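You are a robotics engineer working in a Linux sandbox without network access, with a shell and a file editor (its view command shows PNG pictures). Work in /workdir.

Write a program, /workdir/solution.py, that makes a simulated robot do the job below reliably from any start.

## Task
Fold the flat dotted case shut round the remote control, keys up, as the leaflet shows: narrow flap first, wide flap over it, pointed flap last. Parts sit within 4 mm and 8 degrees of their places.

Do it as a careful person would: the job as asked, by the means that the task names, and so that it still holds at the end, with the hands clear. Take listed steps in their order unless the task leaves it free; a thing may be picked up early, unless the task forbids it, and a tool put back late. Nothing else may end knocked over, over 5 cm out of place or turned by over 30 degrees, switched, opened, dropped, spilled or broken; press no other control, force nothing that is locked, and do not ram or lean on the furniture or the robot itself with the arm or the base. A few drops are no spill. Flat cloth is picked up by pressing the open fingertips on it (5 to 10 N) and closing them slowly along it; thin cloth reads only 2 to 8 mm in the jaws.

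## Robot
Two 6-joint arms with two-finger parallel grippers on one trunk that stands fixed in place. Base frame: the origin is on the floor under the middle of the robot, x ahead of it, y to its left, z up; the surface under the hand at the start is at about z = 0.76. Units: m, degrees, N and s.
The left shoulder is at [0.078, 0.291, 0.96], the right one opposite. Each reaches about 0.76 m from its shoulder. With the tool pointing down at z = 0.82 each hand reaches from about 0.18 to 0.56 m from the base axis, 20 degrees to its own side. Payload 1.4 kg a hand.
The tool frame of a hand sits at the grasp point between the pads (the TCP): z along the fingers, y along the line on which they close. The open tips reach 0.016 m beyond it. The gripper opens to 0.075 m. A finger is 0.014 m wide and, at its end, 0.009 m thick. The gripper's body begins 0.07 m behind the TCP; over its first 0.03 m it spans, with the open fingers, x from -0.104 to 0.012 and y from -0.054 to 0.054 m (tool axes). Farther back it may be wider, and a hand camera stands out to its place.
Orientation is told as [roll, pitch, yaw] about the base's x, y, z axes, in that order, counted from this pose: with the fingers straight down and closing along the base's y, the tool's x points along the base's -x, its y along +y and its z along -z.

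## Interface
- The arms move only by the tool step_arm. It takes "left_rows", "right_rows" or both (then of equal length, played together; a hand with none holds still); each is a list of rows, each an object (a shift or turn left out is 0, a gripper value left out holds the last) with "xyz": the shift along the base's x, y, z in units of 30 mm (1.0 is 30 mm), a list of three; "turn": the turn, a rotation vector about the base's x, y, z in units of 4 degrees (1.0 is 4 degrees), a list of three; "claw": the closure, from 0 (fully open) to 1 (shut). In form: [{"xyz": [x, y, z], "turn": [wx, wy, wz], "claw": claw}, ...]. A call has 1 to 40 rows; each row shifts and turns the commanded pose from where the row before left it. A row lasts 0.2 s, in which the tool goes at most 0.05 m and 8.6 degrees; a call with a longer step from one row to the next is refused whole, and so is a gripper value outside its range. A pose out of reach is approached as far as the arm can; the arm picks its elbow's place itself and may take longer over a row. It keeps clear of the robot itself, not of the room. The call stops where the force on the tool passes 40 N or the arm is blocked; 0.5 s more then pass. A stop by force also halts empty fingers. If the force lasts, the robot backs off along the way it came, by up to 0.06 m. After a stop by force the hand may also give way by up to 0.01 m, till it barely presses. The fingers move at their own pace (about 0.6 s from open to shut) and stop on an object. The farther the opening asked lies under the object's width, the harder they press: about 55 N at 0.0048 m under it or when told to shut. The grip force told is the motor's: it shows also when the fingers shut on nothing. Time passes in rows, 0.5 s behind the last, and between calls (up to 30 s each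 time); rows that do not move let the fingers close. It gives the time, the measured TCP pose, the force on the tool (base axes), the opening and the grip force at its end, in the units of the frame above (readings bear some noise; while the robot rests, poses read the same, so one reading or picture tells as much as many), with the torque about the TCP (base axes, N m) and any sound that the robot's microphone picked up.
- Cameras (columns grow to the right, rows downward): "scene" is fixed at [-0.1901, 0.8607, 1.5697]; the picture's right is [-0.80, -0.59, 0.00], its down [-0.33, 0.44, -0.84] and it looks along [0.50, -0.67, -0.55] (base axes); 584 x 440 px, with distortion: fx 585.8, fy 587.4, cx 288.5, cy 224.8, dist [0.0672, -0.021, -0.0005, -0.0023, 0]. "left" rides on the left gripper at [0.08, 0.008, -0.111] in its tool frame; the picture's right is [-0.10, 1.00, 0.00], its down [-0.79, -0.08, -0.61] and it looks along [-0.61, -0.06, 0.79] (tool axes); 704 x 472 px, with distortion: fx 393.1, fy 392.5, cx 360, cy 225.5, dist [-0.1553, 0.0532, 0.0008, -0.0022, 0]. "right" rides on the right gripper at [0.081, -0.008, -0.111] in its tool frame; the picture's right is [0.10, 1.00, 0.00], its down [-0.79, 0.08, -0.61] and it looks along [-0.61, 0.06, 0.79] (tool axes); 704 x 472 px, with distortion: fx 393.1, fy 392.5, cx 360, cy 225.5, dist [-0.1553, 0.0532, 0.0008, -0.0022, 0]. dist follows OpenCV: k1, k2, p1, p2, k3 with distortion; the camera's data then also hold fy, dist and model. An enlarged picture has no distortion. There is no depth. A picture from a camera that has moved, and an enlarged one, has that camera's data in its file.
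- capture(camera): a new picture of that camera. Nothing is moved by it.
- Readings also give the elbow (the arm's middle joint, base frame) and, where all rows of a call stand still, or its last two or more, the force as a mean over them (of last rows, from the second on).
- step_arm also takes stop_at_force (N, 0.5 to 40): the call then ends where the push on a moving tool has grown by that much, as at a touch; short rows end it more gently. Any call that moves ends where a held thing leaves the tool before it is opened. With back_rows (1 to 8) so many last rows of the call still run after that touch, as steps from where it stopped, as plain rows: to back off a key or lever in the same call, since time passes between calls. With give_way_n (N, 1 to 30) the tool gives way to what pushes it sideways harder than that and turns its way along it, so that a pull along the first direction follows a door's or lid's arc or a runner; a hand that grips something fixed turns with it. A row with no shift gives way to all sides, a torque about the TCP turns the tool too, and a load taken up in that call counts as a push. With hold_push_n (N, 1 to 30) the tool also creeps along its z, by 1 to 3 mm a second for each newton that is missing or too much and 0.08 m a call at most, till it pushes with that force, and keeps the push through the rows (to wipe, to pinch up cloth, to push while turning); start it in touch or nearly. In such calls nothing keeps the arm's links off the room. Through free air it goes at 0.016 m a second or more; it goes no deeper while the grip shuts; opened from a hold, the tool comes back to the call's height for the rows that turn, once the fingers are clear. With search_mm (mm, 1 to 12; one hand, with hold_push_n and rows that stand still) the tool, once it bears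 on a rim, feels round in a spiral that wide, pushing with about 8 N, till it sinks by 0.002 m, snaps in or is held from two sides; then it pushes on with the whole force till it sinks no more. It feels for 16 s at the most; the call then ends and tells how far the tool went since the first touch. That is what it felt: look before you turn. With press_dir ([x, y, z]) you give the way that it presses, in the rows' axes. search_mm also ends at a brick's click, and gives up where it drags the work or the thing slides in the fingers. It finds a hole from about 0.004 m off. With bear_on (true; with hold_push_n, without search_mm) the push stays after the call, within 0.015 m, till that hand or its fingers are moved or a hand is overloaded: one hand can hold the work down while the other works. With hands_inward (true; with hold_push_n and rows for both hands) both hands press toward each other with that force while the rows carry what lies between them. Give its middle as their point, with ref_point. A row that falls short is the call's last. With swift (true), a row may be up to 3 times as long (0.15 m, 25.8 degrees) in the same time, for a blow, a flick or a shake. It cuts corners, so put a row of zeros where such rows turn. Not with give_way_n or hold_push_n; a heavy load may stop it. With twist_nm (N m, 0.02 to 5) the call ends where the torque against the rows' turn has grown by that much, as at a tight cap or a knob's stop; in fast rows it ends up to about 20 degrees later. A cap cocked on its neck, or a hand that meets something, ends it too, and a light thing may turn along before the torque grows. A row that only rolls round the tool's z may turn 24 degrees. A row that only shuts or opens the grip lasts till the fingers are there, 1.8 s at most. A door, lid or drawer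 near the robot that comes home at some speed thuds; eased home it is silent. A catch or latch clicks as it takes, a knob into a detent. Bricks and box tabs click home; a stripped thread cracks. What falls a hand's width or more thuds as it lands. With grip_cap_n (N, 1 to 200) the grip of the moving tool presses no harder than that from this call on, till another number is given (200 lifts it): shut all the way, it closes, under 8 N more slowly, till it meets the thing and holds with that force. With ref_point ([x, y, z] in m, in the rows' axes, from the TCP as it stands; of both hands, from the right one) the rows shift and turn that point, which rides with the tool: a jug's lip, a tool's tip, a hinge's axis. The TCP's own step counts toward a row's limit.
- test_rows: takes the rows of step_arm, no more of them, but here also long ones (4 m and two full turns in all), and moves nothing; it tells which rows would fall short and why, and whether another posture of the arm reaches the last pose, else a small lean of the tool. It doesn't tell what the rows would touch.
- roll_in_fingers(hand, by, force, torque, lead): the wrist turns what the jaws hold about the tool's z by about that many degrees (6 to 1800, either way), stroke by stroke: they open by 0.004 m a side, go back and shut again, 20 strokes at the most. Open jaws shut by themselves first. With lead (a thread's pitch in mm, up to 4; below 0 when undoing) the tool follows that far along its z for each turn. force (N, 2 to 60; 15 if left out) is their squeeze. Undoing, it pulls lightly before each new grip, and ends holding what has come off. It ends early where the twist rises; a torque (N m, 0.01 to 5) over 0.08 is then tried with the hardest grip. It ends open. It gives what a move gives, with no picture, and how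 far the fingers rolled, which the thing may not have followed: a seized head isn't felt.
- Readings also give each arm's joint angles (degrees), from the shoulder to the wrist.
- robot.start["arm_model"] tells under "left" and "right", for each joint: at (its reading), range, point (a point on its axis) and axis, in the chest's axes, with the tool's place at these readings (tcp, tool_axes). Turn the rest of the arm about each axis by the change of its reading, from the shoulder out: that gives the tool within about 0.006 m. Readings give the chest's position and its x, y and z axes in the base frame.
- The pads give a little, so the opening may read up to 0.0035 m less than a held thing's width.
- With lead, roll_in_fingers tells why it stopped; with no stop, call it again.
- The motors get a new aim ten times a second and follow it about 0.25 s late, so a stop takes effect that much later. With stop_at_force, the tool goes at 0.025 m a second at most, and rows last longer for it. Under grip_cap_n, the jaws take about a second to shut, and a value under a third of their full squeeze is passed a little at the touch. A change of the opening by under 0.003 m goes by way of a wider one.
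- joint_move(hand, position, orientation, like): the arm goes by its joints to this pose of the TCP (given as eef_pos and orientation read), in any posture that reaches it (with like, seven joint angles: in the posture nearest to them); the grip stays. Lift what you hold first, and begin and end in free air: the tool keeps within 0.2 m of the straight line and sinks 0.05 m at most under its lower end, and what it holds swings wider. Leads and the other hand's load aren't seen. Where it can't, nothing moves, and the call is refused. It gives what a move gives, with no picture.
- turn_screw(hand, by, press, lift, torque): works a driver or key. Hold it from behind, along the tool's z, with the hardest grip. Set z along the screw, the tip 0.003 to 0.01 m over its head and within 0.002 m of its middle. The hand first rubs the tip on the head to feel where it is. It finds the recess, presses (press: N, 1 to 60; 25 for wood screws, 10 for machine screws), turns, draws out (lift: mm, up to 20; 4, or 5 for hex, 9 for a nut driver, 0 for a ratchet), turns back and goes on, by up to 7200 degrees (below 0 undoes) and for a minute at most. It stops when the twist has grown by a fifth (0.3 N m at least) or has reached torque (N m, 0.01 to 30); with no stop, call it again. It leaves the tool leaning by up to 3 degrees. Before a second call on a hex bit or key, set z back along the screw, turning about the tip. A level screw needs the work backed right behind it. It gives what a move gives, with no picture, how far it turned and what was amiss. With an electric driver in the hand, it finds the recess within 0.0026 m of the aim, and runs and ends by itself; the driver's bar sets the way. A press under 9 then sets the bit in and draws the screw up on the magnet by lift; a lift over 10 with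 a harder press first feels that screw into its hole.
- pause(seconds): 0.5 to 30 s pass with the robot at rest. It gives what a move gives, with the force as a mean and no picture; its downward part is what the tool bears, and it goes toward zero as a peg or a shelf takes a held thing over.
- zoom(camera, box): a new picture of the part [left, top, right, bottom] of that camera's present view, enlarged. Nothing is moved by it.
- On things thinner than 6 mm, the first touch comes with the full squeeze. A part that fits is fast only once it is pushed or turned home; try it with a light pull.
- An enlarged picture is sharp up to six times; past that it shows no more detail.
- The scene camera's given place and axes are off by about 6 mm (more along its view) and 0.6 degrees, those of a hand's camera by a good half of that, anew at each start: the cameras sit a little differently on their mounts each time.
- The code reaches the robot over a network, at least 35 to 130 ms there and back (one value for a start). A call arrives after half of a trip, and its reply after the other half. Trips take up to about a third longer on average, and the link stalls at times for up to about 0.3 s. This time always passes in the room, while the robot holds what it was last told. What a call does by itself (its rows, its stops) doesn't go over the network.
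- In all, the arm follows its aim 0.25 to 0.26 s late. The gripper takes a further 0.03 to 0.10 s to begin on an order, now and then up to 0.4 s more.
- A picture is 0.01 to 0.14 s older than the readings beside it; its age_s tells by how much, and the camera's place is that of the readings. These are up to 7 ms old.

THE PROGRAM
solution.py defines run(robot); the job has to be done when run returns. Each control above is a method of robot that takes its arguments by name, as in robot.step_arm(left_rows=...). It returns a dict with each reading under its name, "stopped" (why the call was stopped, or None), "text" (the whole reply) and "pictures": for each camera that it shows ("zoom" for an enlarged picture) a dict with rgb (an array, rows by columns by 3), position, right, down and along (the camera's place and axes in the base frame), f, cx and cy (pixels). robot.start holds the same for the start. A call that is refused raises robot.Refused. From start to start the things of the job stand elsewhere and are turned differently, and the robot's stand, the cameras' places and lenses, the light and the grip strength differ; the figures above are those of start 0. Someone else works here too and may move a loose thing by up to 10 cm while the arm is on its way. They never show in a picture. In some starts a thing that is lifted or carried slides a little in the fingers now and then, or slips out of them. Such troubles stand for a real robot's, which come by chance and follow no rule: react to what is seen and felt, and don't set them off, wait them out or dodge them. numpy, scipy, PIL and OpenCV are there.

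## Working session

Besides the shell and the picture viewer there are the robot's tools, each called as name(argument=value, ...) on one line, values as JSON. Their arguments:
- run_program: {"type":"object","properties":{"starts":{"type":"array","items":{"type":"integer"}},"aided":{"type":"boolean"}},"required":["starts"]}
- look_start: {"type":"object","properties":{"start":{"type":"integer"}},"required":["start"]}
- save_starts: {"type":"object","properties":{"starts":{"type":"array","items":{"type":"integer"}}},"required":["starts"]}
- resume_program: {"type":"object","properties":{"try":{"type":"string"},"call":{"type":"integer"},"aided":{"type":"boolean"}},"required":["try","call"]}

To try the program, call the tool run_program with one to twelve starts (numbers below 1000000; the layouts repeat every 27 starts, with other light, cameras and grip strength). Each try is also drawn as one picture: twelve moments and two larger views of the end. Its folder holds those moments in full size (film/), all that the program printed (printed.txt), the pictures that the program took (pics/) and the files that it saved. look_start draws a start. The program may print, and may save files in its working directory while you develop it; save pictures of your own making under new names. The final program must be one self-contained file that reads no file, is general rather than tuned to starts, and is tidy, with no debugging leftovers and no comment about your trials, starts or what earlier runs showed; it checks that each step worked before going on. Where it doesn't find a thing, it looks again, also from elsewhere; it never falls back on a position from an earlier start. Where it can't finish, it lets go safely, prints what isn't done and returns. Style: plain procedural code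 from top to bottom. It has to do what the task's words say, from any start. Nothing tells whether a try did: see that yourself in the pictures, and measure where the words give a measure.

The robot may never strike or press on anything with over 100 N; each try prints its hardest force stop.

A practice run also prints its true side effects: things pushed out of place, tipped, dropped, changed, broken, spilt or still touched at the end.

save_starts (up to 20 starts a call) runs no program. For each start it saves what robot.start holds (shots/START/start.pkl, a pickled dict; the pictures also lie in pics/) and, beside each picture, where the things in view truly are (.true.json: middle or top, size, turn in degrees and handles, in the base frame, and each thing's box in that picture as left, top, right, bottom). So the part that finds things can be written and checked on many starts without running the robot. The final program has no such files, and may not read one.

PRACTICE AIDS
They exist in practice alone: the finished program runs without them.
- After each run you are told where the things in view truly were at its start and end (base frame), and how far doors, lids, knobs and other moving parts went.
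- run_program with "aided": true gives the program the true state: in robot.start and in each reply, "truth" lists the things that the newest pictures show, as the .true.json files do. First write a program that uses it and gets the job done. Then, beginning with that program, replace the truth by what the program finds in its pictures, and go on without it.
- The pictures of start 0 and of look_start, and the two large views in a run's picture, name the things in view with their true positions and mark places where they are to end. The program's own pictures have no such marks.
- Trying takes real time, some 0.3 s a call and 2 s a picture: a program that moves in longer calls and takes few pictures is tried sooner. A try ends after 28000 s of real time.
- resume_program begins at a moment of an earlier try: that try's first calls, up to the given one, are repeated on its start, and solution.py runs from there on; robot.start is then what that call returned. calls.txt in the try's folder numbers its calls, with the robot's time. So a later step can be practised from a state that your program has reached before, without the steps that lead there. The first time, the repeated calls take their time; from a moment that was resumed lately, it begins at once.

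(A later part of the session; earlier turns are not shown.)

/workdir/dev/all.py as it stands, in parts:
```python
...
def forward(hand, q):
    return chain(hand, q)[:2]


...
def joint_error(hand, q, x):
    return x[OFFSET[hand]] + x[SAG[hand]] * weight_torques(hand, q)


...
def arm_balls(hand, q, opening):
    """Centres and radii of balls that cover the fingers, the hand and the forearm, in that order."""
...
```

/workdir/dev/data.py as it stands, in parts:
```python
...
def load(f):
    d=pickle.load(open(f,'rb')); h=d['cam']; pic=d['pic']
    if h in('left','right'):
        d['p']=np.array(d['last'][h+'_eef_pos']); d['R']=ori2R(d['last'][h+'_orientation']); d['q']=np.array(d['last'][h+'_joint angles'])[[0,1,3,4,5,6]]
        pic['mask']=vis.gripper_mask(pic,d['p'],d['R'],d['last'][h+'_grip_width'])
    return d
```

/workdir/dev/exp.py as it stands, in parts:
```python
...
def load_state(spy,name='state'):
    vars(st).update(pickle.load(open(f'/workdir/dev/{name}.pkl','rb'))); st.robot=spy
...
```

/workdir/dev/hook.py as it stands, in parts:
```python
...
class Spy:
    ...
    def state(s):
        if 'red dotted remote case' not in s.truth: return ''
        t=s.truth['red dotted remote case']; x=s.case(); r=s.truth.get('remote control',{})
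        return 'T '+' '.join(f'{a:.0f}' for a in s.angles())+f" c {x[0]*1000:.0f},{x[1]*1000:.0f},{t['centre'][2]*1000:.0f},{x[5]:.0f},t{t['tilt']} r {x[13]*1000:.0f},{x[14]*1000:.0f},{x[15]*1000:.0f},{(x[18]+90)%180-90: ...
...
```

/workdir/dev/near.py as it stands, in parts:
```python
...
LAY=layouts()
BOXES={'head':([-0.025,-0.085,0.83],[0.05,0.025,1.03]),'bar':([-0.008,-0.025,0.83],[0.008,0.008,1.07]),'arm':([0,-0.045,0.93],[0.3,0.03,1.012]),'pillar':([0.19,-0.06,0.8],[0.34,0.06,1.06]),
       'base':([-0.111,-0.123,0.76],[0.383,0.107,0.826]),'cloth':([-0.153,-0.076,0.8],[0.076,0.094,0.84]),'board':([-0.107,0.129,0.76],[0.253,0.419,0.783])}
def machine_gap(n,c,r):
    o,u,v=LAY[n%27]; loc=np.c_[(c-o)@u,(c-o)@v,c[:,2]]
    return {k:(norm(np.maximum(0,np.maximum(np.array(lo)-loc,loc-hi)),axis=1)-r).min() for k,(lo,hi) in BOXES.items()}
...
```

```bash
cd /workdir; cat src/p6_main.py; cat dev/build.py dev/wrapper.py; sed -n 45,85p src/p2_vision.py
```

```text
# ---------------------------------------------------------------- the job

def search_scene():
    """Search the scene camera's picture for the leaflet and the case. True if the leaflet shows."""
    pic = take_picture("scene")
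    st.present = [LEAFLET_BODY]
    share = find_on_table(pic, LEAFLET, [LEAFLET_BODY], leaflet_layers(pic), np.arange(90, 271, 3), 0.008)
    st.present = PANELS + [LEAFLET_BODY]
    find_case(pic)
    return share > 0.3


def survey():
    """Find the things, and let each hand learn from several views of the case how far it is off."""
    leaflet_seen = search_scene()
    clear_hands()
    leaflet_seen = leaflet_seen or search_scene()
    pic = take_picture("scene")
    result = fit(pic, st.present, st.x)
    if result.share > 0.55:
        adopt(result)
    note_free_table(pic)
    for hand in SIDE:
        seen = []
        for distance in (0.33, 0.25, 0.25, 0.3):
            seen.append(look_at_case([hand], distance, seen))
    if not (look_at_leaflet() or leaflet_seen):
        raise Trouble("the leaflet is not to be seen")
    assume_on_table(REMOTE, SEARCH_SPOTS[0], 0, 0.1, 90)
    look_at_remote()


def tries(count, failure):
    yield from range(count)
    raise Trouble(failure)


def bring_remote_in_reach(make_plans=remote_grips):
    for _ in tries(5, "the remote stays out of reach"):
        if REMOTE_BODY not in st.present or best_plan(make_plans()):
            return
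        rake()
        find_remote()


def place_case():
    goal = choose_place()
    for _ in tries(7, "the case can't be pulled to where the hands reach all round it"):
        off = norm(st.x[CASE[:2]] - goal[:2]) + abs(wrap(st.x[CASE[5]] - goal[2])) / 500
        if off < 0.012 or off < 0.03 and awkwardness(st.x[CASE[PLANAR]]) < awkwardness(goal) + 0.3:
            return
        drag(goal)


def lay_remote():
    for attempt in tries(9, "the remote does not get to its place in the case"):
        find_remote()
        apart = st.x[REMOTE] - st.x[CASE]
        off = np.r_[apart[:3] @ euler(st.x[CASE[3:]]) - UP * FLOOR, wrap(apart[5])]
        if norm(off[:2]) < 0.002 + 0.0002 * attempt and abs(off[2]) < 0.003 and abs(off[3]) < 1.6:
            st.remote_in = True
            assume(REMOTE, [off[0], off[1], FLOOR, 0, 0, off[3]], [0.001, 0.001, 0.0002, 0.1, 0.1, 0.5])
            return
        bring_remote_in_reach(remote_plans)
        carry_remote()


def lead(flap, side_to, leans):
    """Lift the flap if no hand can pinch it yet, else lead it and its side up."""
    if elevation(flap) < 58 or elevation(flap) < 72 and not best_plan(carry_plans(flap, side_to, leans)):
        push(flap, max(74, elevation(flap) + 18), 0.012)
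    else:
        carry(flap, side_to, leans)


def raise_halfway(flap):
    """Raise a side by its flap until it can be pushed."""
    side = HINGE[flap][0]
    for _ in tries(7, "the %s does not stay up" % NAME[side]):
        if angle(side) > 38 and elevation(flap) > 88:
            return
        lead(flap, 55, [110, 100])


def stand(panel, aim, enough):
    for attempt in tries(7, "the %s does not stand" % NAME[panel]):
        if angle(panel) >= enough:
            return
        if angle(panel) < 38:
            push(panel, 60, 0.005, bite=0.004, last=0.007, leans=(5, 10, 0, 15, 25))
        else:
            push(panel, aim + attempt / 2, 0.005, bite=0, leans=(15, 25, 5, 35))


def lay_down(flap, last, avoid=()):
    side = HINGE[flap][0]
    for attempt in tries(5, "the %s does not lie flat" % NAME[flap]):
        stand(side, 85, 78)
        if min(angle(flap) + 92, elevation(flap) + 3) > 176 or elevation(flap) > 178:
            return
        push(flap, min(angle(side), 90) + 90, 0.02 if flap == POINTED_FLAP else 0.012, last=last + 0.0005 * attempt,
             slide=0.007 + 0.003 * (angle(flap) < 40), leans=(0, 10, 20, -10, 30), avoid=avoid)


def open_wide_flap():
    """Raise the wide side by its flap, which stays upright so that the narrow flap can go under it."""
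    for _ in tries(7, "the wide side does not rise with its flap open"):
        if angle(WIDE_SIDE) > 55 and angle(WIDE_FLAP) < 26 and 78 < elevation(WIDE_FLAP) < 118:
            return
        side = np.clip(angle(WIDE_SIDE), 80, 88)
        lead(WIDE_FLAP, side, [side + 8, side + 16])


def stand_sides():
    """Stand both long sides up, the narrow flap leaning in."""
    raise_halfway(NARROW_FLAP)
    open_wide_flap()
    stand(WIDE_SIDE, 85.5, 83)
    raise_halfway(NARROW_FLAP)
    stand(NARROW_SIDE, 85.5, 83)


def shut_narrow_flap():
    """Press the flap down. If its side leans in then, draw the flap back with the fingertips on it."""
    if elevation(NARROW_FLAP) < 165:
        open_wide_flap()
    lay_down(NARROW_FLAP, 0.0, [WIDE_FLAP])
    for _ in range(3):
        if angle(NARROW_SIDE) > 92:
            push(NARROW_FLAP, 185, 0.024, bite=0.003, last=0.003, avoid=[WIDE_FLAP],
                 slide=2 * LENGTH[NARROW_SIDE] * np.radians(angle(NARROW_SIDE) - 88))


def shut_wide_flap():
    lay_down(WIDE_FLAP, 0.001)
    squeeze()
    lay_down(WIDE_FLAP, 0.001)


def right_narrow_side():
    """If the narrow side leans in, draw it back by pressing the wide flap on it, and shut that flap anew."""
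    look_under_wide_flap()
    for _ in range(3):
        if angle(NARROW_SIDE) > 96:
            slide = 2 * LENGTH[NARROW_SIDE] * np.radians(88 - angle(NARROW_SIDE))
            assume_narrow_side(88, 2)
            push(WIDE_FLAP, 183, 0.022, bite=0.003, last=0.003, slide=slide)
            shut_wide_flap()
            look_under_wide_flap()


def look_again(hands, panel):
    doubt(crease(panel), 7)
    look_at_case(hands, panel=panel)


def stand_ends():
    stand(SHORT_END, 93, 85)
    raise_halfway(POINTED_FLAP)
    stand(HEAD_END, 93, 85)
    look_again(SIDE, SHORT_END)
    stand(SHORT_END, 93, 85)


def shut_pointed_flap():
    lay_down(POINTED_FLAP, 0.001)


def check_shut():
    """Look at the case from two sides and go over the folds again if one of them is off."""
    for _ in tries(3, "a fold is still off"):
        look_again(["left"], SHORT_END)
        look_again(["right"], HEAD_END)
        off = angle(np.array([NARROW_SIDE, WIDE_SIDE, WIDE_FLAP, SHORT_END, HEAD_END, POINTED_FLAP])) - 90
        off[0] = min(off[0], 0)
        if abs(off).max() < 6.5:
            return
        if abs(off[:3]).max() >= 6.5:
            shut_wide_flap()
        stand_ends()
        shut_pointed_flap()


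def let_go():
    """Put down what a hand holds, open it and lift it clear."""
    for hand in SIDE:
        p, R = tool_now(hand)
        rows = lambda shift: [{"xyz": list(shift / 8 / 0.03)}] * 8
        if st.holding == hand:
            play_rows(hand, rows(UP * (TABLE_Z + TIP - p[2])), stop_at_force=8)
        if st.holding == hand or p[2] < summit(st.x) + TIP:
            set_jaws(hand, opening_now(hand) + 0.014)
            play_rows(hand, rows(-R[:, 2] * 0.03) + rows(UP * 0.05))
            st.arm[hand].command = tool_read(hand)
    st.holding = None
    jostled(st.x, metres=0.01, degrees=5)


def regroup():
    """After a setback, look at the case anew and pull it to a better place if it lies badly."""
    look_at_case(SIDE)
    if not st.remote_in:
        look_at_remote()
    if awkwardness(st.x[CASE[PLANAR]]) > 1.3 or room_gauge()(st.x[None, CASE[PLANAR]])[0] < 0:
        place_case()


def carry_out(step):
    for attempt in range(3):
        try:
            if attempt and step not in (survey, clear_hands):
                regroup()
            step()
            return True
        except (Trouble, st.robot.Refused, np.linalg.LinAlgError) as setback:
            print("Setback:", setback)
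            let_go()
    return False


def run(robot):
    start_up(robot)
    steps = [survey, bring_remote_in_reach, place_case, lay_remote, stand_sides, shut_narrow_flap, shut_wide_flap,
             right_narrow_side, stand_ends, shut_pointed_flap, check_shut]
    while steps and carry_out(steps[0]):
        steps.pop(0)
    if not carry_out(clear_hands):
        steps.append(clear_hands)
    if steps:
        print("Not done: " + ", ".join(step.__name__.replace("_", " ") for step in steps))
    else:
        print("The case is shut. As last seen, the folds are off by up to %.0f degrees and the remote by %.1f mm."
              % (abs(st.x[CREASES] - 90).max(), 1000 * norm(st.x[REMOTE[:2]])))
import glob
def source(): return ''.join(open(f).read() for f in sorted(glob.glob('/workdir/src/p*.py')))
def load(g): exec(compile(source(),'/workdir/dev/all.py','exec'),g); open('/workdir/dev/all.py','w').write(source())
if __name__=='__main__': open('/workdir/solution.py','w').write(source())
import sys; sys.path.insert(0,'/workdir/dev')
import build,hook,traceback; build.load(globals())
real_run=run
def run(robot):
    spy=hook.install(globals(),robot,['look_at_remote','rake','drag','carry_remote','push','carry','squeeze','choose_place']); spy.verbose=1
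    try:
        real_run(spy)
    except Exception: spy.log(traceback.format_exc())
    spy.save()

def in_view(pic, uv):
    return sample(pic.clear, uv) > 0.99


def fixed_camera(pic, x):
    """The camera's pose in the frame of its hand."""
    p, R = pic.tool
    return (pic.eye + pic.axes @ x[MOUNT[pic.name][:3]] - p) @ R, R.T @ pic.axes @ spin(x[MOUNT[pic.name][3:]])


def blank_fingers(pic):
    hulls = [(np.array(hull) + Y * pic.opening / 2) * [1, s, 1] for hull in FINGER_HULLS for s in (1, -1)]
    hulls.append(np.array(list(product((0.012, -0.1), (-0.056, 0.056), (-0.058, -0.085)))))
    mask = np.zeros(pic.rgb.shape[:2], np.uint8)
    for hull in hulls:
        cv2.fillConvexPoly(mask, cv2.convexHull(project(pic, fixed_camera(pic, st.x), hull).astype(np.int32)), 1)
    grow = 2 * int(4 + 4000 * spread(MOUNT[pic.name][0])) + 1
    pic.clear[cv2.dilate(mask, np.ones((grow, grow), np.uint8)) > 0] = 0


def soft(value):
    return 0.5 + 0.5 * np.tanh(value)


def picture_from(name, data, reply):
    pic = SimpleNamespace(name=name, eye=np.array(data["position"]), dist=data.get("dist", np.zeros(5)),
                          axes=np.array([data["right"], data["down"], data["along"]]).T,
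                          f=np.array([data["f"], data.get("fy", data["f"])]), c=np.array([data["cx"], data["cy"]]),
                          rgb=cv2.GaussianBlur(data["rgb"].astype(np.float32), (0, 0), 0.7))
    pic.clear = np.zeros(pic.rgb.shape[:2], np.float32)
    pic.clear[4:-4, 4:-4] = 1
    r, g, b = cv2.GaussianBlur(pic.rgb, (0, 0), 1.0).transpose(2, 0, 1)
    cyan = (2 * g + b) / 3
    pic.blue = soft(((cyan - r) / (cyan + r + 20) / np.clip(0.37 - b / 700, 0.034, 0.15) - 1) / 0.45)
    pic.redness = (r - g) / (r + g + 20)
    pic.red = soft((pic.redness - 0.3) / 0.08) * soft(((r - b) / (r + b + 20) - 0.1) / 0.08)
    pic.light = np.maximum(pic.blue, np.clip(r / 170, 0, 1))
    if name in SIDE:
        pic.q = read_joints(name, reply)
        pic.tool, pic.torques = forward(name, pic.q), weight_torques(name, pic.q)
```

```bash
cd /workdir; cat dev/near.py; python3 dev/near.py 051 2>&1 | tail -20; dev/C 051_start1109 55 72 | cut -c1-220; ls runs | tail -8
```

```text
# least gaps of the logged arm paths to the true machine and leaflet: python3 dev/near.py prefix...
import sys; sys.path.insert(0,'/workdir/dev')
from ld import *
import os,re
def layouts():
    f='/workdir/dev/layouts.pkl'
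    if os.path.exists(f): return pickle.load(open(f,'rb'))
    out={}
    for d in sorted(glob.glob('/workdir/runs/03[4-9]*')+glob.glob('/workdir/runs/04*')):
        n=int(d.split('start')[1])%27
        if not os.path.exists(d+'/state.pkl'): continue
        T=pickle.load(open(d+'/state.pkl','rb'))['truth']
        for k in ('needle bar','presser foot','sewing machine base','pressing board','leaflet','finished green remote cover'):
            if k in T: out.setdefault(n,{}).setdefault(k,T[k])
    for n in range(40):
        T=table.truth(n)
        for k in ('needle bar','presser foot','sewing machine base','pressing board'):
            if k in T: out.setdefault(n%27,{}).setdefault(k,T[k])
    res={}
    for n,T in out.items():
        yaw=-90 if n in (0,4,5,11,14,16,17,18,20,26) else -135
        u=spin(UP*yaw)[:,0]; v=np.array([u[1],-u[0],0])
        for k,(a,b) in {'needle bar':(0,0),'presser foot':(0,-0.014),'sewing machine base':(0.136,-0.008),'pressing board':(0.073,0.274)}.items():
            if k in T: res[n]=((np.array(T[k]['centre'])-a*u-b*v)*[1,1,0],u,v); break
    pickle.dump(res,open(f,'wb')); return res
LAY=layouts()
BOXES={'head':([-0.025,-0.085,0.83],[0.05,0.025,1.03]),'bar':([-0.008,-0.025,0.83],[0.008,0.008,1.07]),'arm':([0,-0.045,0.93],[0.3,0.03,1.012]),'pillar':([0.19,-0.06,0.8],[0.34,0.06,1.06]),
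       'base':([-0.111,-0.123,0.76],[0.383,0.107,0.826]),'cloth':([-0.153,-0.076,0.8],[0.076,0.094,0.84]),'board':([-0.107,0.129,0.76],[0.253,0.419,0.783])}
def machine_gap(n,c,r):
    o,u,v=LAY[n%27]; loc=np.c_[(c-o)@u,(c-o)@v,c[:,2]]
    return {k:(norm(np.maximum(0,np.maximum(np.array(lo)-loc,loc-hi)),axis=1)-r).min() for k,(lo,hi) in BOXES.items()}
if __name__=='__main__':
  for d in sorted((f for p in sys.argv[1:] for f in glob.glob(f'/workdir/runs/{p}*')),key=lambda d:int(d.split('start')[1])%27):
    if not os.path.exists(d+'/moves.pkl'): continue
    n=int(d.split('start')[1]); M=pickle.load(open(d+'/moves.pkl','rb')); load_state(d+'/state.pkl'); q=dict(M['start']); worst={}; op={'left':0.075,'right':0.075}; by={}
    solids=frames(st.x)
    for m in M['moves']:
        h=m['hand']; a,b=q[h],m['q']; q[h]=b; by[m['n']]=m['by'][0][:6]+'/'+m['by'][1][:6]
        op[h]=float(re.search(h+r'_grip_width: (\S+)',m['text']).group(1))
        for k in np.linspace(a,b,2+int(abs(b-a).max()/4)):
            c,r=arm_balls(h,k+joint_error(h,k,st.x),op[h])
            g=machine_gap(n,c,r) if h=='right' and n%27 in LAY else {}
            g["leaf"]=gap_to([LEAFLET_BODY],solids,c,r)
            for kk,vv in g.items():
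                kk='tall' if kk in('head','bar','arm','pillar') else 'low' if kk in('base','cloth','board') else kk
                worst.setdefault(kk,{}); worst[kk][m['n']]=min(worst[kk].get(m['n'],9),vv)
    print(d[14:],f'L{n%27}',*[f"{k}: "+' '.join(f'{v*1000:.0f}@{i}:{by[i]}' for i,v in sorted(w.items(),key=lambda p:p[1])[:2] if v<0.03)+' |' for k,w in worst.items()])
051_start1109 L2 leaf: 21@76:glide/glide | tall:  | low: -15@64:settle/nudge -15@65:w/carry_ |
051_start1088 L8 leaf:  | tall:  | low: 21@55:go_to/swing 23@57:go_to/swing |
051_start1094 L14 leaf: 29@108:glide/glide 29@109:settle/nudge | tall:  | low:  |
051_start1096 L16 leaf: 25@48:w/drag 25@49:glide/glide | tall:  | low:  |
051_start1097 L17 leaf: 26@43:go_to/swing 26@45:glide/glide | tall:  | low: 7@74:settle/nudge 7@75:settle/nudge |
051_start1098 L18 leaf:  | tall:  | low:  |
/workdir/runs/051_start1109
#30 case r True 0.80 n61 mis 0.03 f1 E 13 14 13 14 14 13 15 c 526,155,246 | T 13 14 13 15 14 14 14 c 528,166,-113 r 357,98,1,-7
#30 remote r True 0.95 n53  f7 E 13 14 13 14 14 13 15 c 526,155,246 r 357.8,98.6,-0.1,172.8
049_start1088
050_start1088
051_start1088
051_start1094
051_start1096
051_start1097
051_start1098
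051_start1109
```

```bash
cd /workdir; dev/S 051
```

```text
051_start1088 #385 1602s ?r ?r choos drag CR:-6,0,4,0 CR:-1,-1,4,0 pNF:11/64 cNF:50/59 pWF:0/69 cWF:62/26 pWS:94/29 pNS:82/60 pNS:86/60 cWF:84/12 pNF:84/100 pWF:101/80 sq:93/91/93/88 U:90(93) pSE:56 pSE:91 pPF:9/67 cPF:64/46 pHE:91/46 pPF:91/90
   END T 93 91 92 88 91 91 90 c 448,31,762,141,t0 r -1,-1,4,0,t0 | E 91 92 93 88 90 91 89 c 441,21,140 r -0.7,-0.8,3.1,-0.4
051_start1094 #375 1461s choos drag CR:-6,-1,4,-1 CR:0,-1,4,0 pNF:0/54 pNF:0/76 cNF:52/58 pWF:0/71 cWF:74/13 pWS:83/15 pNS:83/59 pNS:86/59 pNF:86/86 pNF:83/100 pWF:88/92 sq:89/95/92/89 U:91(89) pSE:50 pSE:91 pPF:3/71 cPF:57/52 pHE:91/52 pPF:91/90
   END T 89 95 91 89 91 91 90 c 405,6,762,129,t0 r 0,-1,4,0,t0 | E 91 91 91 89 92 90 89 c 417,-2,128 r -0.8,-1.0,3.2,0.0
051_start1096 #307 1278s ?r rake choos drag CR:1,-2,4,-1 pNF:12/64 cNF:43/65 pWF:3/70 cWF:63/25 pWS:90/31 pNS:88/65 pNS:88/65 cWF:85/11 pNF:88/89 pWF:91/90 sq:90/91/91/90 U:93(90) pSE:58 pSE:91 pPF:9/65 cPF:50/60 pHE:91/60 pPF:90/90
   END T 91 92 90 90 91 90 90 c 373,-43,762,54,t0 r 1,-1,4,-1,t0 | E 92 88 90 89 89 89 90 c 378,-38,414 r 1.8,-0.5,3.0,-0.4
051_start1097 #358 1902s ?c ?r rake rake choos drag CR:-6,1,4,0 CR:-1,-2,4,0 pNF:0/59 cNF:38/71 cNF:56/54 pWF:-0/70 cWF:77/11 pWS:83/13 pNS:82/54 ?c ?c pNS:85/54 pNF:86/98 pWF:86/92 sq:90/94/90/90 U:91(90) pSE:91 pPF:0/73 cPF:61/48 pHE:91/48 pPF:91/89
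   END T 90 94 90 90 90 91 89 c 400,-118,762,130,t0 r -1,-2,4,-1,t0 | E 91 91 88 90 92 91 89 c 386,-116,130 r -1.8,-1.6,3.0,-0.4
051_start1098 #291 1311s ?l ?r choos drag CR:1,1,4,0 pNF:10/62 cNF:51/58 pWF:0/72 cWF:76/12 pWS:90/12 pNS:86/58 pNF:86/95 pWF:95/85 sq:84/96/92/88 U:86(84) pSE:62 pSE:91 pPF:3/71 cPF:54/55 pHE:91/55 pPF:91/90
   END T 84 97 92 89 91 91 90 c 423,60,762,-135,t0 r 1,1,4,0,t0 | E 85 95 89 90 91 92 89 c 427,50,223 r 0.5,1.2,3.1,-0.1
051_start1109 #402 1744s choos drag drag CR:167,213,1,16 CR:-1,-2,4,1 CR:0,0,4,0 pNF:0/71 cNF:54/57 pWF:-0/63 cWF:64/25 pWS:84/36 pNS:89/57 cWF:72/19 pNF:89/95 pWS:79/19 pWS:85/19 pWF:90/90 sq:91/92/90/90 U:88(91) pSE:65 pSE:91 pPF:0/68 cPF:54/54 pHE:91/54 pPF:91/90
   END T 92 92 90 90 90 91 90 c 412,155,762,-137,t0 r 1,0,4,0,t0 | E 88 93 87 90 89 90 89 c 406,149,222 r 0.2,0.2,3.1,0.3
```

```bash
cd /workdir; cat dev/C; dev/C 051_start1109 | sed -n 1,60p | cut -c1-200; ls runs/051_start1109 runs/051_start1109/pics | head -60
```

```text
#!/usr/bin/env python3
# compact log: dev/C prefix [from-pattern] ; drops move lines whose true state did not change
import sys,subprocess,re
t=subprocess.run(['/workdir/dev/L']+sys.argv[1:2],capture_output=True,text=True).stdout
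last=None; L=t.split('\n'); print(L[0]); L=L[1:]
if len(sys.argv)>2:
    i=next((i for i,l in enumerate(L) if re.search(sys.argv[2],l)),0); L=L[i:]
if len(sys.argv)>3:
    i=next((i for i,l in enumerate(L) if re.search(sys.argv[3],l)),len(L)); L=L[:i+1]
for l in L:
    m=re.match(r'  #(\d+) ([lr]) (\d+) (T.*) F (.*)',l)
    if m:
        if m.group(4)==last: continue
        last=m.group(4)
    if l.startswith(('    ~','     ~','  File "/workdir/dev/hook','    ^')) or re.match(r'\s+[~^]+$',l): continue
    if ' | ' in l:
        a,b=l.split(' | '); l=a if b==last else l; last=b
    print(l.replace(',762,',',').replace(',t0',''))
/workdir/runs/051_start1109
  #2 l 8 T 13 14 13 15 nan 14 14 c 528,166,-113 r 357,98,1,-7 F [-0. -0. -1.] w 74.9
  #7 l 11 T 13 14 13 15 14 14 14 c 528,166,-113 r 357,98,1,-7 F [-1.  0.  0.] w 74.9
#8 case l True 0.96 n209 mis 0.02 f2 E 12 14 14 14 14 13 14 c 531,164,246
#10 case l True 1.00 n160 mis 0.01 f2 E 12 14 14 14 13 13 14 c 527,163,246
#12 case l True 0.91 n140 mis 0.01 f2 E 12 14 13 14 13 13 14 c 528,164,246
#14 case l True 0.91 n150 mis 0.01 f2 E 12 14 13 14 13 13 14 c 529,166,246
#20 case r True 0.97 n200 mis 0.02 f6 E 13 14 14 14 13 13 15 c 528,157,246
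#22 case r True 0.99 n151 mis 0.01 f1 E 13 14 14 14 14 13 15 c 528,154,246
#24 case r True 0.93 n175 mis 0.02 f1 E 13 14 13 14 14 13 16 c 526,152,246
#26 case r True 0.98 n200 mis 0.02 f1 E 13 14 13 14 14 13 15 c 526,154,246
#28 leaflet r True  [ -1.1129 -10.2357  -0.0409]
#28 t217 > look_at_remote
#30 case r True 0.80 n61 mis 0.03 f1 E 13 14 13 14 14 13 15 c 526,155,246
#30 remote r True 0.95 n53  f7 E 13 14 13 14 14 13 15 c 526,155,246 r 357.8,98.6,-0.1,172.8
#30 t232 > choose_place
#30 t304 > drag [  0.4082   0.1323 220.2243]
#35 case l True 0.89 n93 mis 0.02 f1 E 13 14 13 14 14 13 15 c 525,157,246 r 357.6,99.0,-0.2,173.0
   plan pull the case: left ease 0.95 cost 0.11 q [25. 58. 64. 57. 90. 91.]
  #38 l 5 T 13 14 14 16 14 13 14 c 529,166,-113 r 357,97,1,-7 F [-1. -0.  1.] w 56.7
  #39 l 25 T 10 14 -3 16 14 10 14 c 429,140,763,-138,t2 r 191,287,1,18 F [3. 0. 2.] w 56.7
  #40 l 2 T 9 14 -3 14 14 10 14 c 429,139,-138,t1 r 190,286,1,18 F [ 1. -1.  0.] w 74.3
#43 case l True 0.86 n166 mis 0.01 f2 E 9 13 5 15 14 13 15 c 426,134,222 r 195.2,286.4,-0.1,-162.5
#43 t419 > drag [  0.4082   0.1323 220.2243]
#45 case l True 0.88 n100 mis 0.02 f2 E 9 13 1 13 14 10 15 c 425,133,221 r 193.4,287.1,-0.1,-162.4
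   plan pull the case: left ease 1.00 cost 0.10 q [ 34.  37. 104.  38.  90.  75.]
  #49 l 5 T 9 14 -3 14 14 8 14 c 430,139,-137,t1 r 196,282,1,17 F [0. 0. 3.] w 56.5
  #50 l 7 T 9 14 -3 14 14 6 14 c 422,139,763,-137,t2 r 190,288,1,17 F [2. 0. 3.] w 56.5
  #51 l 2 T 8 14 -3 13 14 6 14 c 422,139,-137,t1 r 190,288,1,17 F [2. 0. 2.] w 74.6
#54 case l True 0.84 n161 mis 0.01 f2 E 8 13 2 13 14 10 15 c 417,133,222 r 192.9,288.6,-0.2,-163.4
#54 t485 > look_at_remote
#60 case r None  mis 0.00 f1 E 8 13 2 13 14 10 15 c 417,133,222 r 192.9,288.6,-0.2,-163.4
#60 remote r True 0.89 n32  f1 E 8 13 2 13 14 10 15 c 417,133,222 r 193.1,288.4,-0.1,-163.2
#60 t533 > carry_remote
#62 case r True 0.71 n60 mis 0.06 f6 E 8 13 0 11 14 6 14 c 417,133,222 r 192.8,289.1,-0.2,-163.1
#62 remote r True 1.00 n41  f1 E 8 13 0 11 14 6 14 c 416,132,222 r 191.8,289.2,-0.3,-163.2
   plan pick up the remote: right ease 0.35 cost 1.94 q [  9.  36. 105.  23.  72. -48.]
  #63 r 12 T 8 14 -3 13 14 6 14 c 422,139,-137,t1 r 167,213,1,16 F [0. 0. 1.] w 66.0
#67 t580 > look_at_remote
#69 case r None  mis 0.00 f1 E 8 13 0 11 14 6 14 c 416,132,222 r 200.2,290.1,-0.2,16.9
#69 remote r True 0.94 n46  f7 E 8 13 0 11 14 6 14 c 416,132,222 r 170.2,213.5,-0.2,-163.7
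#69 t594 > carry_remote
#71 case r True 0.80 n102 mis 0.06 f5 E 8 12 -1 11 14 6 14 c 415,133,223 r 171.4,214.2,-0.3,-164.1
#71 remote r True 0.95 n38  f1 E 8 12 -1 11 14 6 14 c 415,133,223 r 170.9,213.2,-0.2,-164.2
   plan pick up the remote: right ease 0.90 cost 1.91 q [ 20.  32. 112.  16.  75. -36.]
  #75 r 5 T 8 14 -3 13 14 6 14 c 422,139,-137,t1 r 169,212,1,16 F [-0.  0.  1.] w 45.3
  #76 r 39 T 8 14 -3 13 14 6 14 c 422,139,-137,t1 r 2,-2,57,1,t1 F [-1. -2. -0.] w 45.3
  #77 r 7 T 8 14 -3 13 14 6 14 c 422,139,-137,t1 r 4,-3,13,0,t1 F [ 0.  1. -1.] w 45.3
  #79 r 5 T 8 14 -1 13 14 6 14 c 422,139,-137 r 1,-2,7,1,t2 F [-2. -2. -2.] w 45.3
  #80 r 2 T 8 14 0 13 14 6 14 c 422,139,-137 r -1,-2,6,1,t1 F [-0.  1.  1.] w 45.3
  #81 r 2 T 8 14 0 13 14 6 14 c 422,139,-137 r -1,-2,4,1 F [-1.  0.  1.] w 58.2
#82 t681 > look_at_remote
#84 case r True 0.90 n142 mis 0.03 f2 E 8 11 1 11 14 5 14 c 417,132,222 r 0.5,-0.3,3.0,-179.9
#84 remote r True 1.00 n38  f1 E 8 11 1 11 14 5 14 c 417,132,222 r -1.1,-2.2,3.1,-179.7
#84 t694 > carry_remote
#89 case l True 0.94 n97 mis 0.01 f1 E 9 11 1 12 14 5 14 c 417,132,222 r -1.1,-2.2,3.1,-179.7
#89 remote l True 0.81 n35  f1 E 9 11 1 12 14 5 14 c 417,132,222 r -1.0,-2.3,3.1,-179.6
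   plan pick up the remote: left ease 0.37 cost 0.23 q [19. 42. 94. 44. 90. 62.]
  #90 l 12 T 1 14 0 13 14 6 14 c 422,139,-137 r -1,-2,4,1 F [-1. -1.  1.] w 65.6
  #95 l 5 T 1 13 0 13 14 6 14 c 422,139,-137 r -1,-4,4,1 F [ 0. -1.  0.] w 45.3
runs/051_start1109:
calls.txt
film
film.png
log.txt
moves.pkl
p001.pkl
p006.pkl
p008.pkl
p010.pkl
p012.pkl
p014.pkl
p020.pkl
p022.pkl
p024.pkl
p026.pkl
p028.pkl
p030.pkl
p035.pkl
p043.pkl
p045.pkl
p054.pkl
p060.pkl
p062.pkl
p069.pkl
p071.pkl
p078.pkl
p084.pkl
p089.pkl
p099.pkl
p109.pkl
p111.pkl
p124.pkl
p126.pkl
p128.pkl
p139.pkl
p141.pkl
p155.pkl
p158.pkl
p173.pkl
p177.pkl
p192.pkl
p198.pkl
p211.pkl
p213.pkl
p223.pkl
p225.pkl
p230.pkl
p235.pkl
p247.pkl
p252.pkl
p267.pkl
p271.pkl
p281.pkl
p287.pkl
p299.pkl
p301.pkl
p313.pkl
p315.pkl
p321.pkl
```

```bash
cd /workdir; cat > /tmp/n1.py <<'E'
import sys; sys.path.insert(0,'/workdir/dev')
from near import *
d='/workdir/runs/051_start1109'
M=pickle.load(open(d+'/moves.pkl','rb')); load_state(d+'/state.pkl')
o,u,v=LAY[2]; print(o,u,v)
for m in M['moves']:
    if m['n'] in (63,64,65):
        k=m['q']; c,r=arm_balls('right',k+joint_error('right',k,st.x),0.066)
        print(m['n'],machine_gap(1109,c,r), forward('right',k+joint_error('right',k,st.x))[0])
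        loc=np.c_[(c-o)@u,(c-o)@v,c[:,2]]
        for name,(lo,hi) in BOXES.items():
            g=norm(np.maximum(0,np.maximum(np.array(lo)-loc,loc-hi)),axis=1)-r
            if g.min()<0.01: print(name,g.argmin(),len(g),loc[g.argmin()],c[g.argmin()],r[g.argmin()])
print(st.taken.shape)
E
python3 /tmp/n1.py; ls runs/051_start1109/film; sed -n 60,68p runs/051_start1109/calls.txt | cut -c1-200
```

```text
[ 0.3 -0.5  0. ] [-0.7 -0.7  0. ] [-0.7  0.7  0. ]
63 {'head': np.float64(0.08506034003979375), 'bar': np.float64(0.1043021132876506), 'arm': np.float64(0.12868613461715608), 'pillar': np.float64(0.2594659788097964), 'base': np.float64(0.010646581402342932), 'cloth': np.float64(-0.015188730549772184), 'board': np.float64(0.09314114106628578)} [ 0.5 -0.2  0.8]
cloth 128 137 [-0.1  0.   0.9] [ 0.4 -0.3  0.9] 0.03
64 {'head': np.float64(0.08455898342273187), 'bar': np.float64(0.10371566322819945), 'arm': np.float64(0.12840226337594468), 'pillar': np.float64(0.25914158542577975), 'base': np.float64(0.010152372165189542), 'cloth': np.float64(-0.015448503385892404), 'board': np.float64(0.09348813062831962)} [ 0.5 -0.2  0.8]
cloth 128 137 [-0.1  0.   0.9] [ 0.4 -0.3  0.9] 0.03
65 {'head': np.float64(0.08374568961577099), 'bar': np.float64(0.10301988472959628), 'arm': np.float64(0.12744749786045745), 'pillar': np.float64(0.25930941418483666), 'base': np.float64(0.009835360323278787), 'cloth': np.float64(-0.015032272090705429), 'board': np.float64(0.09281611033044264)} [ 0.5 -0.2  0.8]
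base 128 137 [-0.1  0.   0.9] [ 0.4 -0.3  0.9] 0.03
cloth 128 137 [-0.1  0.   0.9] [ 0.4 -0.3  0.9] 0.03
(80, 120)
00_0s.png
01_21s.png
02_69s.png
03_129s.png
04_172s.png
05_260s.png
06_325s.png
07_461s.png
08_569s.png
09_705s.png
10_979s.png
11_1049s.png
60 202.7 s capture
61 205.8 s step_arm
62 205.8 s capture
63 216.4 s step_arm
64 217.5 s step_arm
65 222.1 s step_arm
66 223.5 s step_arm
67 225.4 s step_arm
68 227.5 s step_arm
```

View /workdir/runs/051_start1109/film.png

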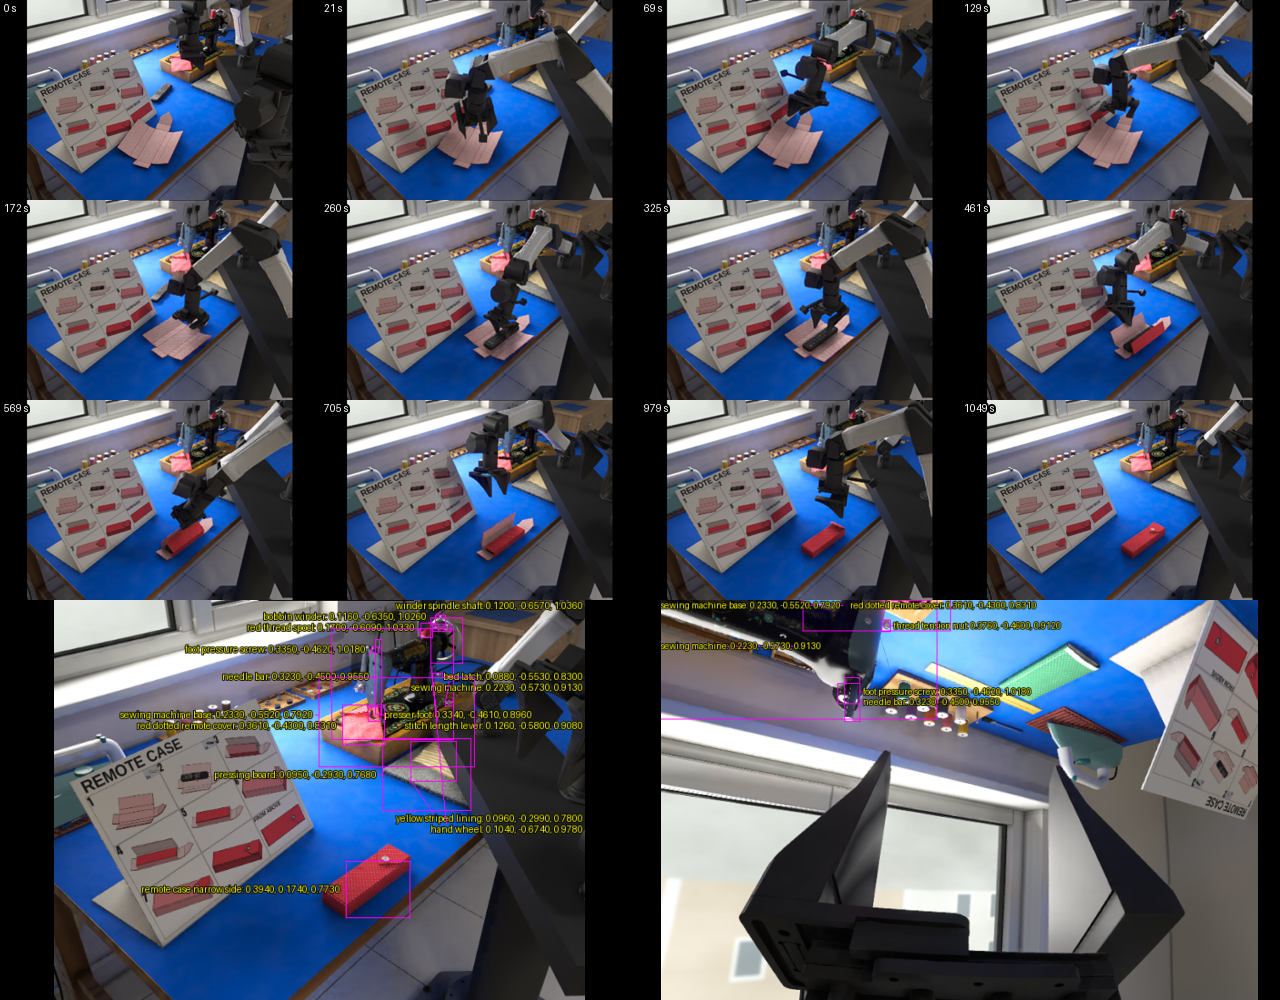

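```bash
cd /workdir; cat dev/sq.py | head -30; python3 dev/sq.py 2>&1 | tail -50; cat dev/exp_head.py; dev/C 051_start1098 squeeze 'pSE|> push 5' | cut -c1-200 | head -40
```

```text
import sys,glob,re,numpy as np
for d in sorted(f for p in sys.argv[1:] for f in glob.glob(f'/workdir/runs/{p}*/log.txt')):
    L=open(d).read().split('\n')
    for i,l in enumerate(L):
        if '> squeeze' not in l: continue
        rows=[];miss=None
        for m in L[i+1:]:
            if ' > ' in m: break
            g=re.match(r'  #\d+ [lr] \d+ T (\S+) (\S+) (\S+) (\S+) \S+ \S+ \S+ c (\S+?),(\S+?),\S+?,(\S+?),t.* w (\S+)',m)
            if g: rows.append([float(v) for v in g.groups()])
            g=re.match(r'\s+~miss \[(.*)\]',m)
            if g and rows and min(r[-1] for r in rows[1:] or [[75]])>70: miss=[float(v) for v in g.group(1).split()]
        R=np.array(rows); k=R[:,-1].argmin(); a=R[k-3]; v=np.array([-np.sin(np.radians(a[6])),np.cos(np.radians(a[6]))])
        print(d.split('/')[-2][:3],d.split('start')[1][:-8].rjust(4),'NS',*R[k-3:k+1,0].astype(int),'WS',*R[k-3:k+1,2].astype(int),'dv',*[f'{(r[4:6]-a[4:6])@v:.0f}' for r in R[k-2:k+1]],'yaw',int(R[k,6]-a[6]),'z%.1f'%miss[2],'w',R[k,-1])
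import sys,pickle,random,traceback; sys.path.insert(0,'/workdir/dev')
import build,hook; build.load(globals())
def resume(robot,D,pic,call):
    D='/workdir/runs/'+D+'/'
    vars(st).update(pickle.load(open(D+'p%03d.pkl'%pic,'rb'))['st'])
    spy=hook.install(globals(),robot,['look_at_remote','rake','drag','carry_remote','push','carry','squeeze','choose_place']); spy.verbose=1
    st.robot=spy; st.reply=robot.start
    for m in pickle.load(open(D+'moves.pkl','rb'))['moves']:
        if m['n']<=call: st.arm[m['hand']].command=m['belief']
    return spy
/workdir/runs/051_start1098
#187 t985 > squeeze
  #188 l 5 T 87 96 95 85 14 11 13 c 428,64,-136 r 1,2,4,0 F [-1.  2. -0.] w 74.9
#189 case l True 0.96 n54 mis 0.03 f2 E 85 96 94 87 14 11 16 c 433,54,222 r 0.5,1.2,3.1,-0.1
   plan squeeze the sides: left ease 1.00 cost 0.00 q [28. 49. 74. 57. 90. 71.]
  #197 l 2 T 87 96 95 85 14 11 13 c 428,64,-136 r 1,1,4,0 F [-0.  1. -0.] w 62.1
  #198 l 2 T 88 95 92 88 14 10 13 c 428,64,-136 r 1,1,4,0 F [-1.  0.  1.] w 57.8
  #199 l 2 T 84 96 92 88 14 10 13 c 428,64,-136 r 1,1,4,0 F [-1.  1.  0.] w 74.8
#202 case l True 0.82 n67 mis 0.04 f2 E 90 96 90 91 14 10 16 c 433,54,222 r 0.5,1.2,3.1,-0.1
#207 case r True 0.85 n84 mis 0.02 f3 E 90 96 90 89 15 11 14 c 432,55,222 r 0.5,1.2,3.1,-0.1
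#209 case r True 0.86 n91 mis 0.04 f3 E 86 92 90 89 15 11 13 c 431,56,222 r 0.5,1.2,3.1,-0.1
#209 UNDER 86 true 84 calls 7
#209 t1060 > push short end 60 0.005
#215 case l True 0.80 n64 mis 0.03 f1 E 85 96 91 88 15 11 13 c 431,55,222 r 0.5,1.2,3.1,-0.1
   plan fold the short end: left ease 1.00 cost 0.50 q [ 13.  47.  87.  24.  70. -30.]
  #218 l 2 T 84 96 92 88 14 10 13 c 427,64,-136 r 1,1,4,0 F [-1.  0.  0.] w 0.0
  #219 l 11 T 84 96 92 88 43 10 13 c 425,62,-136 r 1,1,4,0 F [ 1.  0. -1.] w 0.0
  #220 l 2 T 84 96 92 88 49 10 13 c 421,59,-135 r 1,1,4,0 F [-1. -0.  1.] w 0.0
  #221 l 2 T 84 96 92 88 62 10 13 c 421,59,-135 r 1,1,4,0 F [-2. -0. -0.] w 0.0
#226 case l True 0.85 n106 mis 0.03 f3 E 85 96 89 89 63 10 13 c 425,49,223 r 0.5,1.2,3.1,-0.1
#226 t1117 > push short end 93.5 0.005
#228 case l True 0.85 n82 mis 0.03 f1 E 85 96 89 89 61 10 13 c 425,49,223 r 0.5,1.2,3.1,-0.1
   plan fold the short end: left ease 1.00 cost 0.42 q [ 18.  54.  67.  49.  79. -27.]
  #233 l 2 T 84 96 92 88 69 10 13 c 421,59,-135 r 1,1,4,0 F [-0. -0. -0.] w 0.0
  #234 l 2 T 84 96 92 88 76 10 13 c 421,59,-135 r 1,1,4,0 F [-1.  1.  0.] w 0.0
  #235 l 2 T 84 96 92 88 81 10 13 c 421,59,-135 r 1,1,4,0 F [ 0. -1. -0.] w 0.0
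  #236 l 2 T 84 96 92 88 91 10 13 c 421,59,-135 r 1,1,4,0 F [-1.  1.  0.] w 0.0
#242 case l True 0.86 n93 mis 0.03 f3 E 85 96 89 90 92 10 12 c 424,48,223 r 0.5,1.2,3.1,-0.1
#242 t1154 > push pointed flap 74 0.012
#245 case r True 0.85 n60 mis 0.03 f2 E 85 95 89 90 91 10 13 c 423,48,223 r 0.5,1.2,3.1,-0.1
   plan fold the pointed flap: right ease 1.00 cost 0.17 q [ 36.  21. 124.  35.  90.  83.]
  #249 r 2 T 84 96 92 88 91 9 13 c 421,59,-135 r 1,1,4,0 F [1. 0. 0.] w 0.1
  #250 r 15 T 84 96 92 88 91 3 57 c 421,59,-135 r 1,1,4,0 F [-0. -0.  0.] w 0.1
  #251 r 2 T 84 96 92 88 91 3 63 c 421,59,-135 r 1,1,4,0 F [-1. -1.  0.] w 0.1
  #252 r 2 T 84 96 92 88 91 3 70 c 421,59,-135 r 1,1,4,0 F [-0. -0.  1.] w 0.1
  #253 r 2 T 84 96 92 88 91 3 71 c 421,59,-135 r 1,1,4,0 F [-0. -1. -0.] w 0.1
#257 case r True 0.89 n107 mis 0.04 f3 E 85 95 89 91 91 4 70 c 426,48,223 r 0.5,1.2,3.1,-0.1
#257 t1196 > carry pointed flap 55
#260 case l True 0.87 n85 mis 0.02 f2 E 84 95 89 90 91 4 70 c 425,48,223 r 0.5,1.2,3.1,-0.1
   plan lead the pointed flap: left ease 1.00 cost 0.20 q [ 60.  41.  77.  53. 108.  10.]
```

```bash
cd /workdir; cat > /tmp/sq2.py <<'E'
import sys,glob,re,numpy as np
for d in sorted(f for p in sys.argv[1:] for f in glob.glob(f'/workdir/runs/{p}*/log.txt')):
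    L=open(d).read().split('\n')
    for i,l in enumerate(L):
        if '> squeeze' not in l: continue
        rows=[]
        for m in L[i+1:]:
            if ' > ' in m: break
            g=re.match(r'  #\d+ [lr] \d+ T (\S+) (\S+) (\S+) (\S+) \S+ \S+ \S+ c (\S+?),(\S+?),\S+?,(\S+?),t.* w (\S+)',m)
            if g: rows.append([float(v) for v in g.groups()])
        R=np.array(rows); k=R[:,-1].argmin()
        print(d.split('/')[-2][:3],d.split('start')[1][:-8].rjust(4),'NS',*R[k-3:k+3,0].astype(int),'NF',int(R[-1,1]),'WS',*R[k-3:k+3,2].astype(int),'w',R[k,-1])
E
python3 /tmp/sq2.py 039 04 051 2>&1 | tail -60
```

```text
039  111 NS 88 88 88 89 89 89 NF 95 WS 87 87 88 91 91 91 w 57.9
039  112 NS 88 88 88 89 89 89 NF 92 WS 92 92 92 92 92 92 w 57.6
039  112 NS 90 90 90 90 90 90 NF 93 WS 92 92 92 92 92 92 w 57.9
039  113 NS 85 85 85 89 89 89 NF 95 WS 89 89 90 90 90 90 w 58.1
039  114 NS 87 87 87 89 89 89 NF 93 WS 90 90 90 90 90 90 w 58.1
039  115 NS 84 84 84 90 90 90 NF 94 WS 91 91 91 90 90 90 w 57.5
039  116 NS 87 87 87 89 89 89 NF 95 WS 92 92 92 91 91 91 w 57.9
040  117 NS 92 92 92 93 93 93 NF 90 WS 96 96 95 93 92 92 w 58.0
040  118 NS 92 92 92 92 92 92 NF 92 WS 82 82 82 90 90 90 w 57.8
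040  119 NS 91 91 91 93 93 93 NF 91 WS 95 95 95 93 93 93 w 58.0
040  120 NS 87 87 87 90 90 90 NF 94 WS 99 99 99 93 93 93 w 57.8
040  121 NS 91 91 91 92 92 92 NF 89 WS 93 93 93 92 92 92 w 57.6
040  122 NS 86 86 86 89 89 89 NF 95 WS 92 92 92 91 91 91 w 58.1
041  137 NS 89 89 89 91 91 91 NF 93 WS 92 92 92 91 91 91 w 57.4
041  142 NS 86 86 89 90 90 90 NF 93 WS 102 102 94 93 93 93 w 57.9
041  143 NS 87 87 87 89 89 89 NF 94 WS 90 90 90 90 90 90 w 57.9
041  145 NS 87 87 87 89 89 89 NF 95 WS 86 86 86 91 91 91 w 58.0
041  147 NS 87 87 87 89 89 89 NF 92 WS 88 88 88 90 90 90 w 57.8
041  157 NS 92 92 92 92 92 92 NF 92 WS 90 90 90 90 90 90 w 58.1
042  123 NS 87 87 87 90 90 90 NF 94 WS 92 92 92 91 91 91 w 57.3
042  124 NS 88 88 88 89 89 89 NF 94 WS 89 89 90 90 90 90 w 58.0
042  125 NS 89 89 89 90 90 90 NF 94 WS 90 90 90 90 90 90 w 58.4
042  126 NS 91 91 91 91 91 91 NF 92 WS 89 89 89 89 89 89 w 58.0
042  127 NS 89 89 89 90 90 90 NF 90 WS 90 90 90 90 90 90 w 57.8
042  128 NS 85 85 85 92 92 92 NF 92 WS 103 103 101 91 91 91 w 57.4
043  129 NS 86 86 86 88 88 88 NF 95 WS 93 93 93 92 92 92 w 58.1
043  130 NS 90 90 90 91 91 91 NF 93 WS 94 94 94 92 92 92 w 58.0
043  131 NS 89 89 89 90 90 90 NF 94 WS 98 98 98 91 91 91 w 58.1
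043  132 NS 88 88 88 89 89 89 NF 92 WS 93 93 93 93 93 93 w 57.9
043  133 NS 87 87 87 94 94 94 NF 89 WS 100 100 100 90 90 90 w 57.6
043  134 NS 88 88 88 89 89 89 NF 95 WS 95 95 95 93 93 93 w 58.0
045 1088 NS 88 88 88 105 105 105 NF 78 WS 96 96 96 90 90 90 w 57.9
049 1088 NS 88 89 91 93 93 93 NF 90 WS 105 103 100 91 91 91 w 57.9
049 1088 NS 77 77 94 94 94 94 NF 87 WS 105 105 91 91 91 91 w 57.5
051 1088 NS 84 84 84 93 93 93 NF 91 WS 101 101 101 93 93 93 w 58.0
051 1094 NS 83 83 83 89 89 89 NF 95 WS 88 88 89 92 92 92 w 58.0
051 1096 NS 88 88 88 90 90 90 NF 91 WS 91 91 91 91 91 91 w 58.2
051 1097 NS 86 86 86 90 90 90 NF 94 WS 86 86 86 90 90 90 w 57.7
051 1098 NS 87 87 87 88 84 84 NF 96 WS 95 95 95 92 92 92 w 57.8
051 1109 NS 89 89 89 91 91 91 NF 92 WS 90 90 90 90 90 90 w 58.1
```

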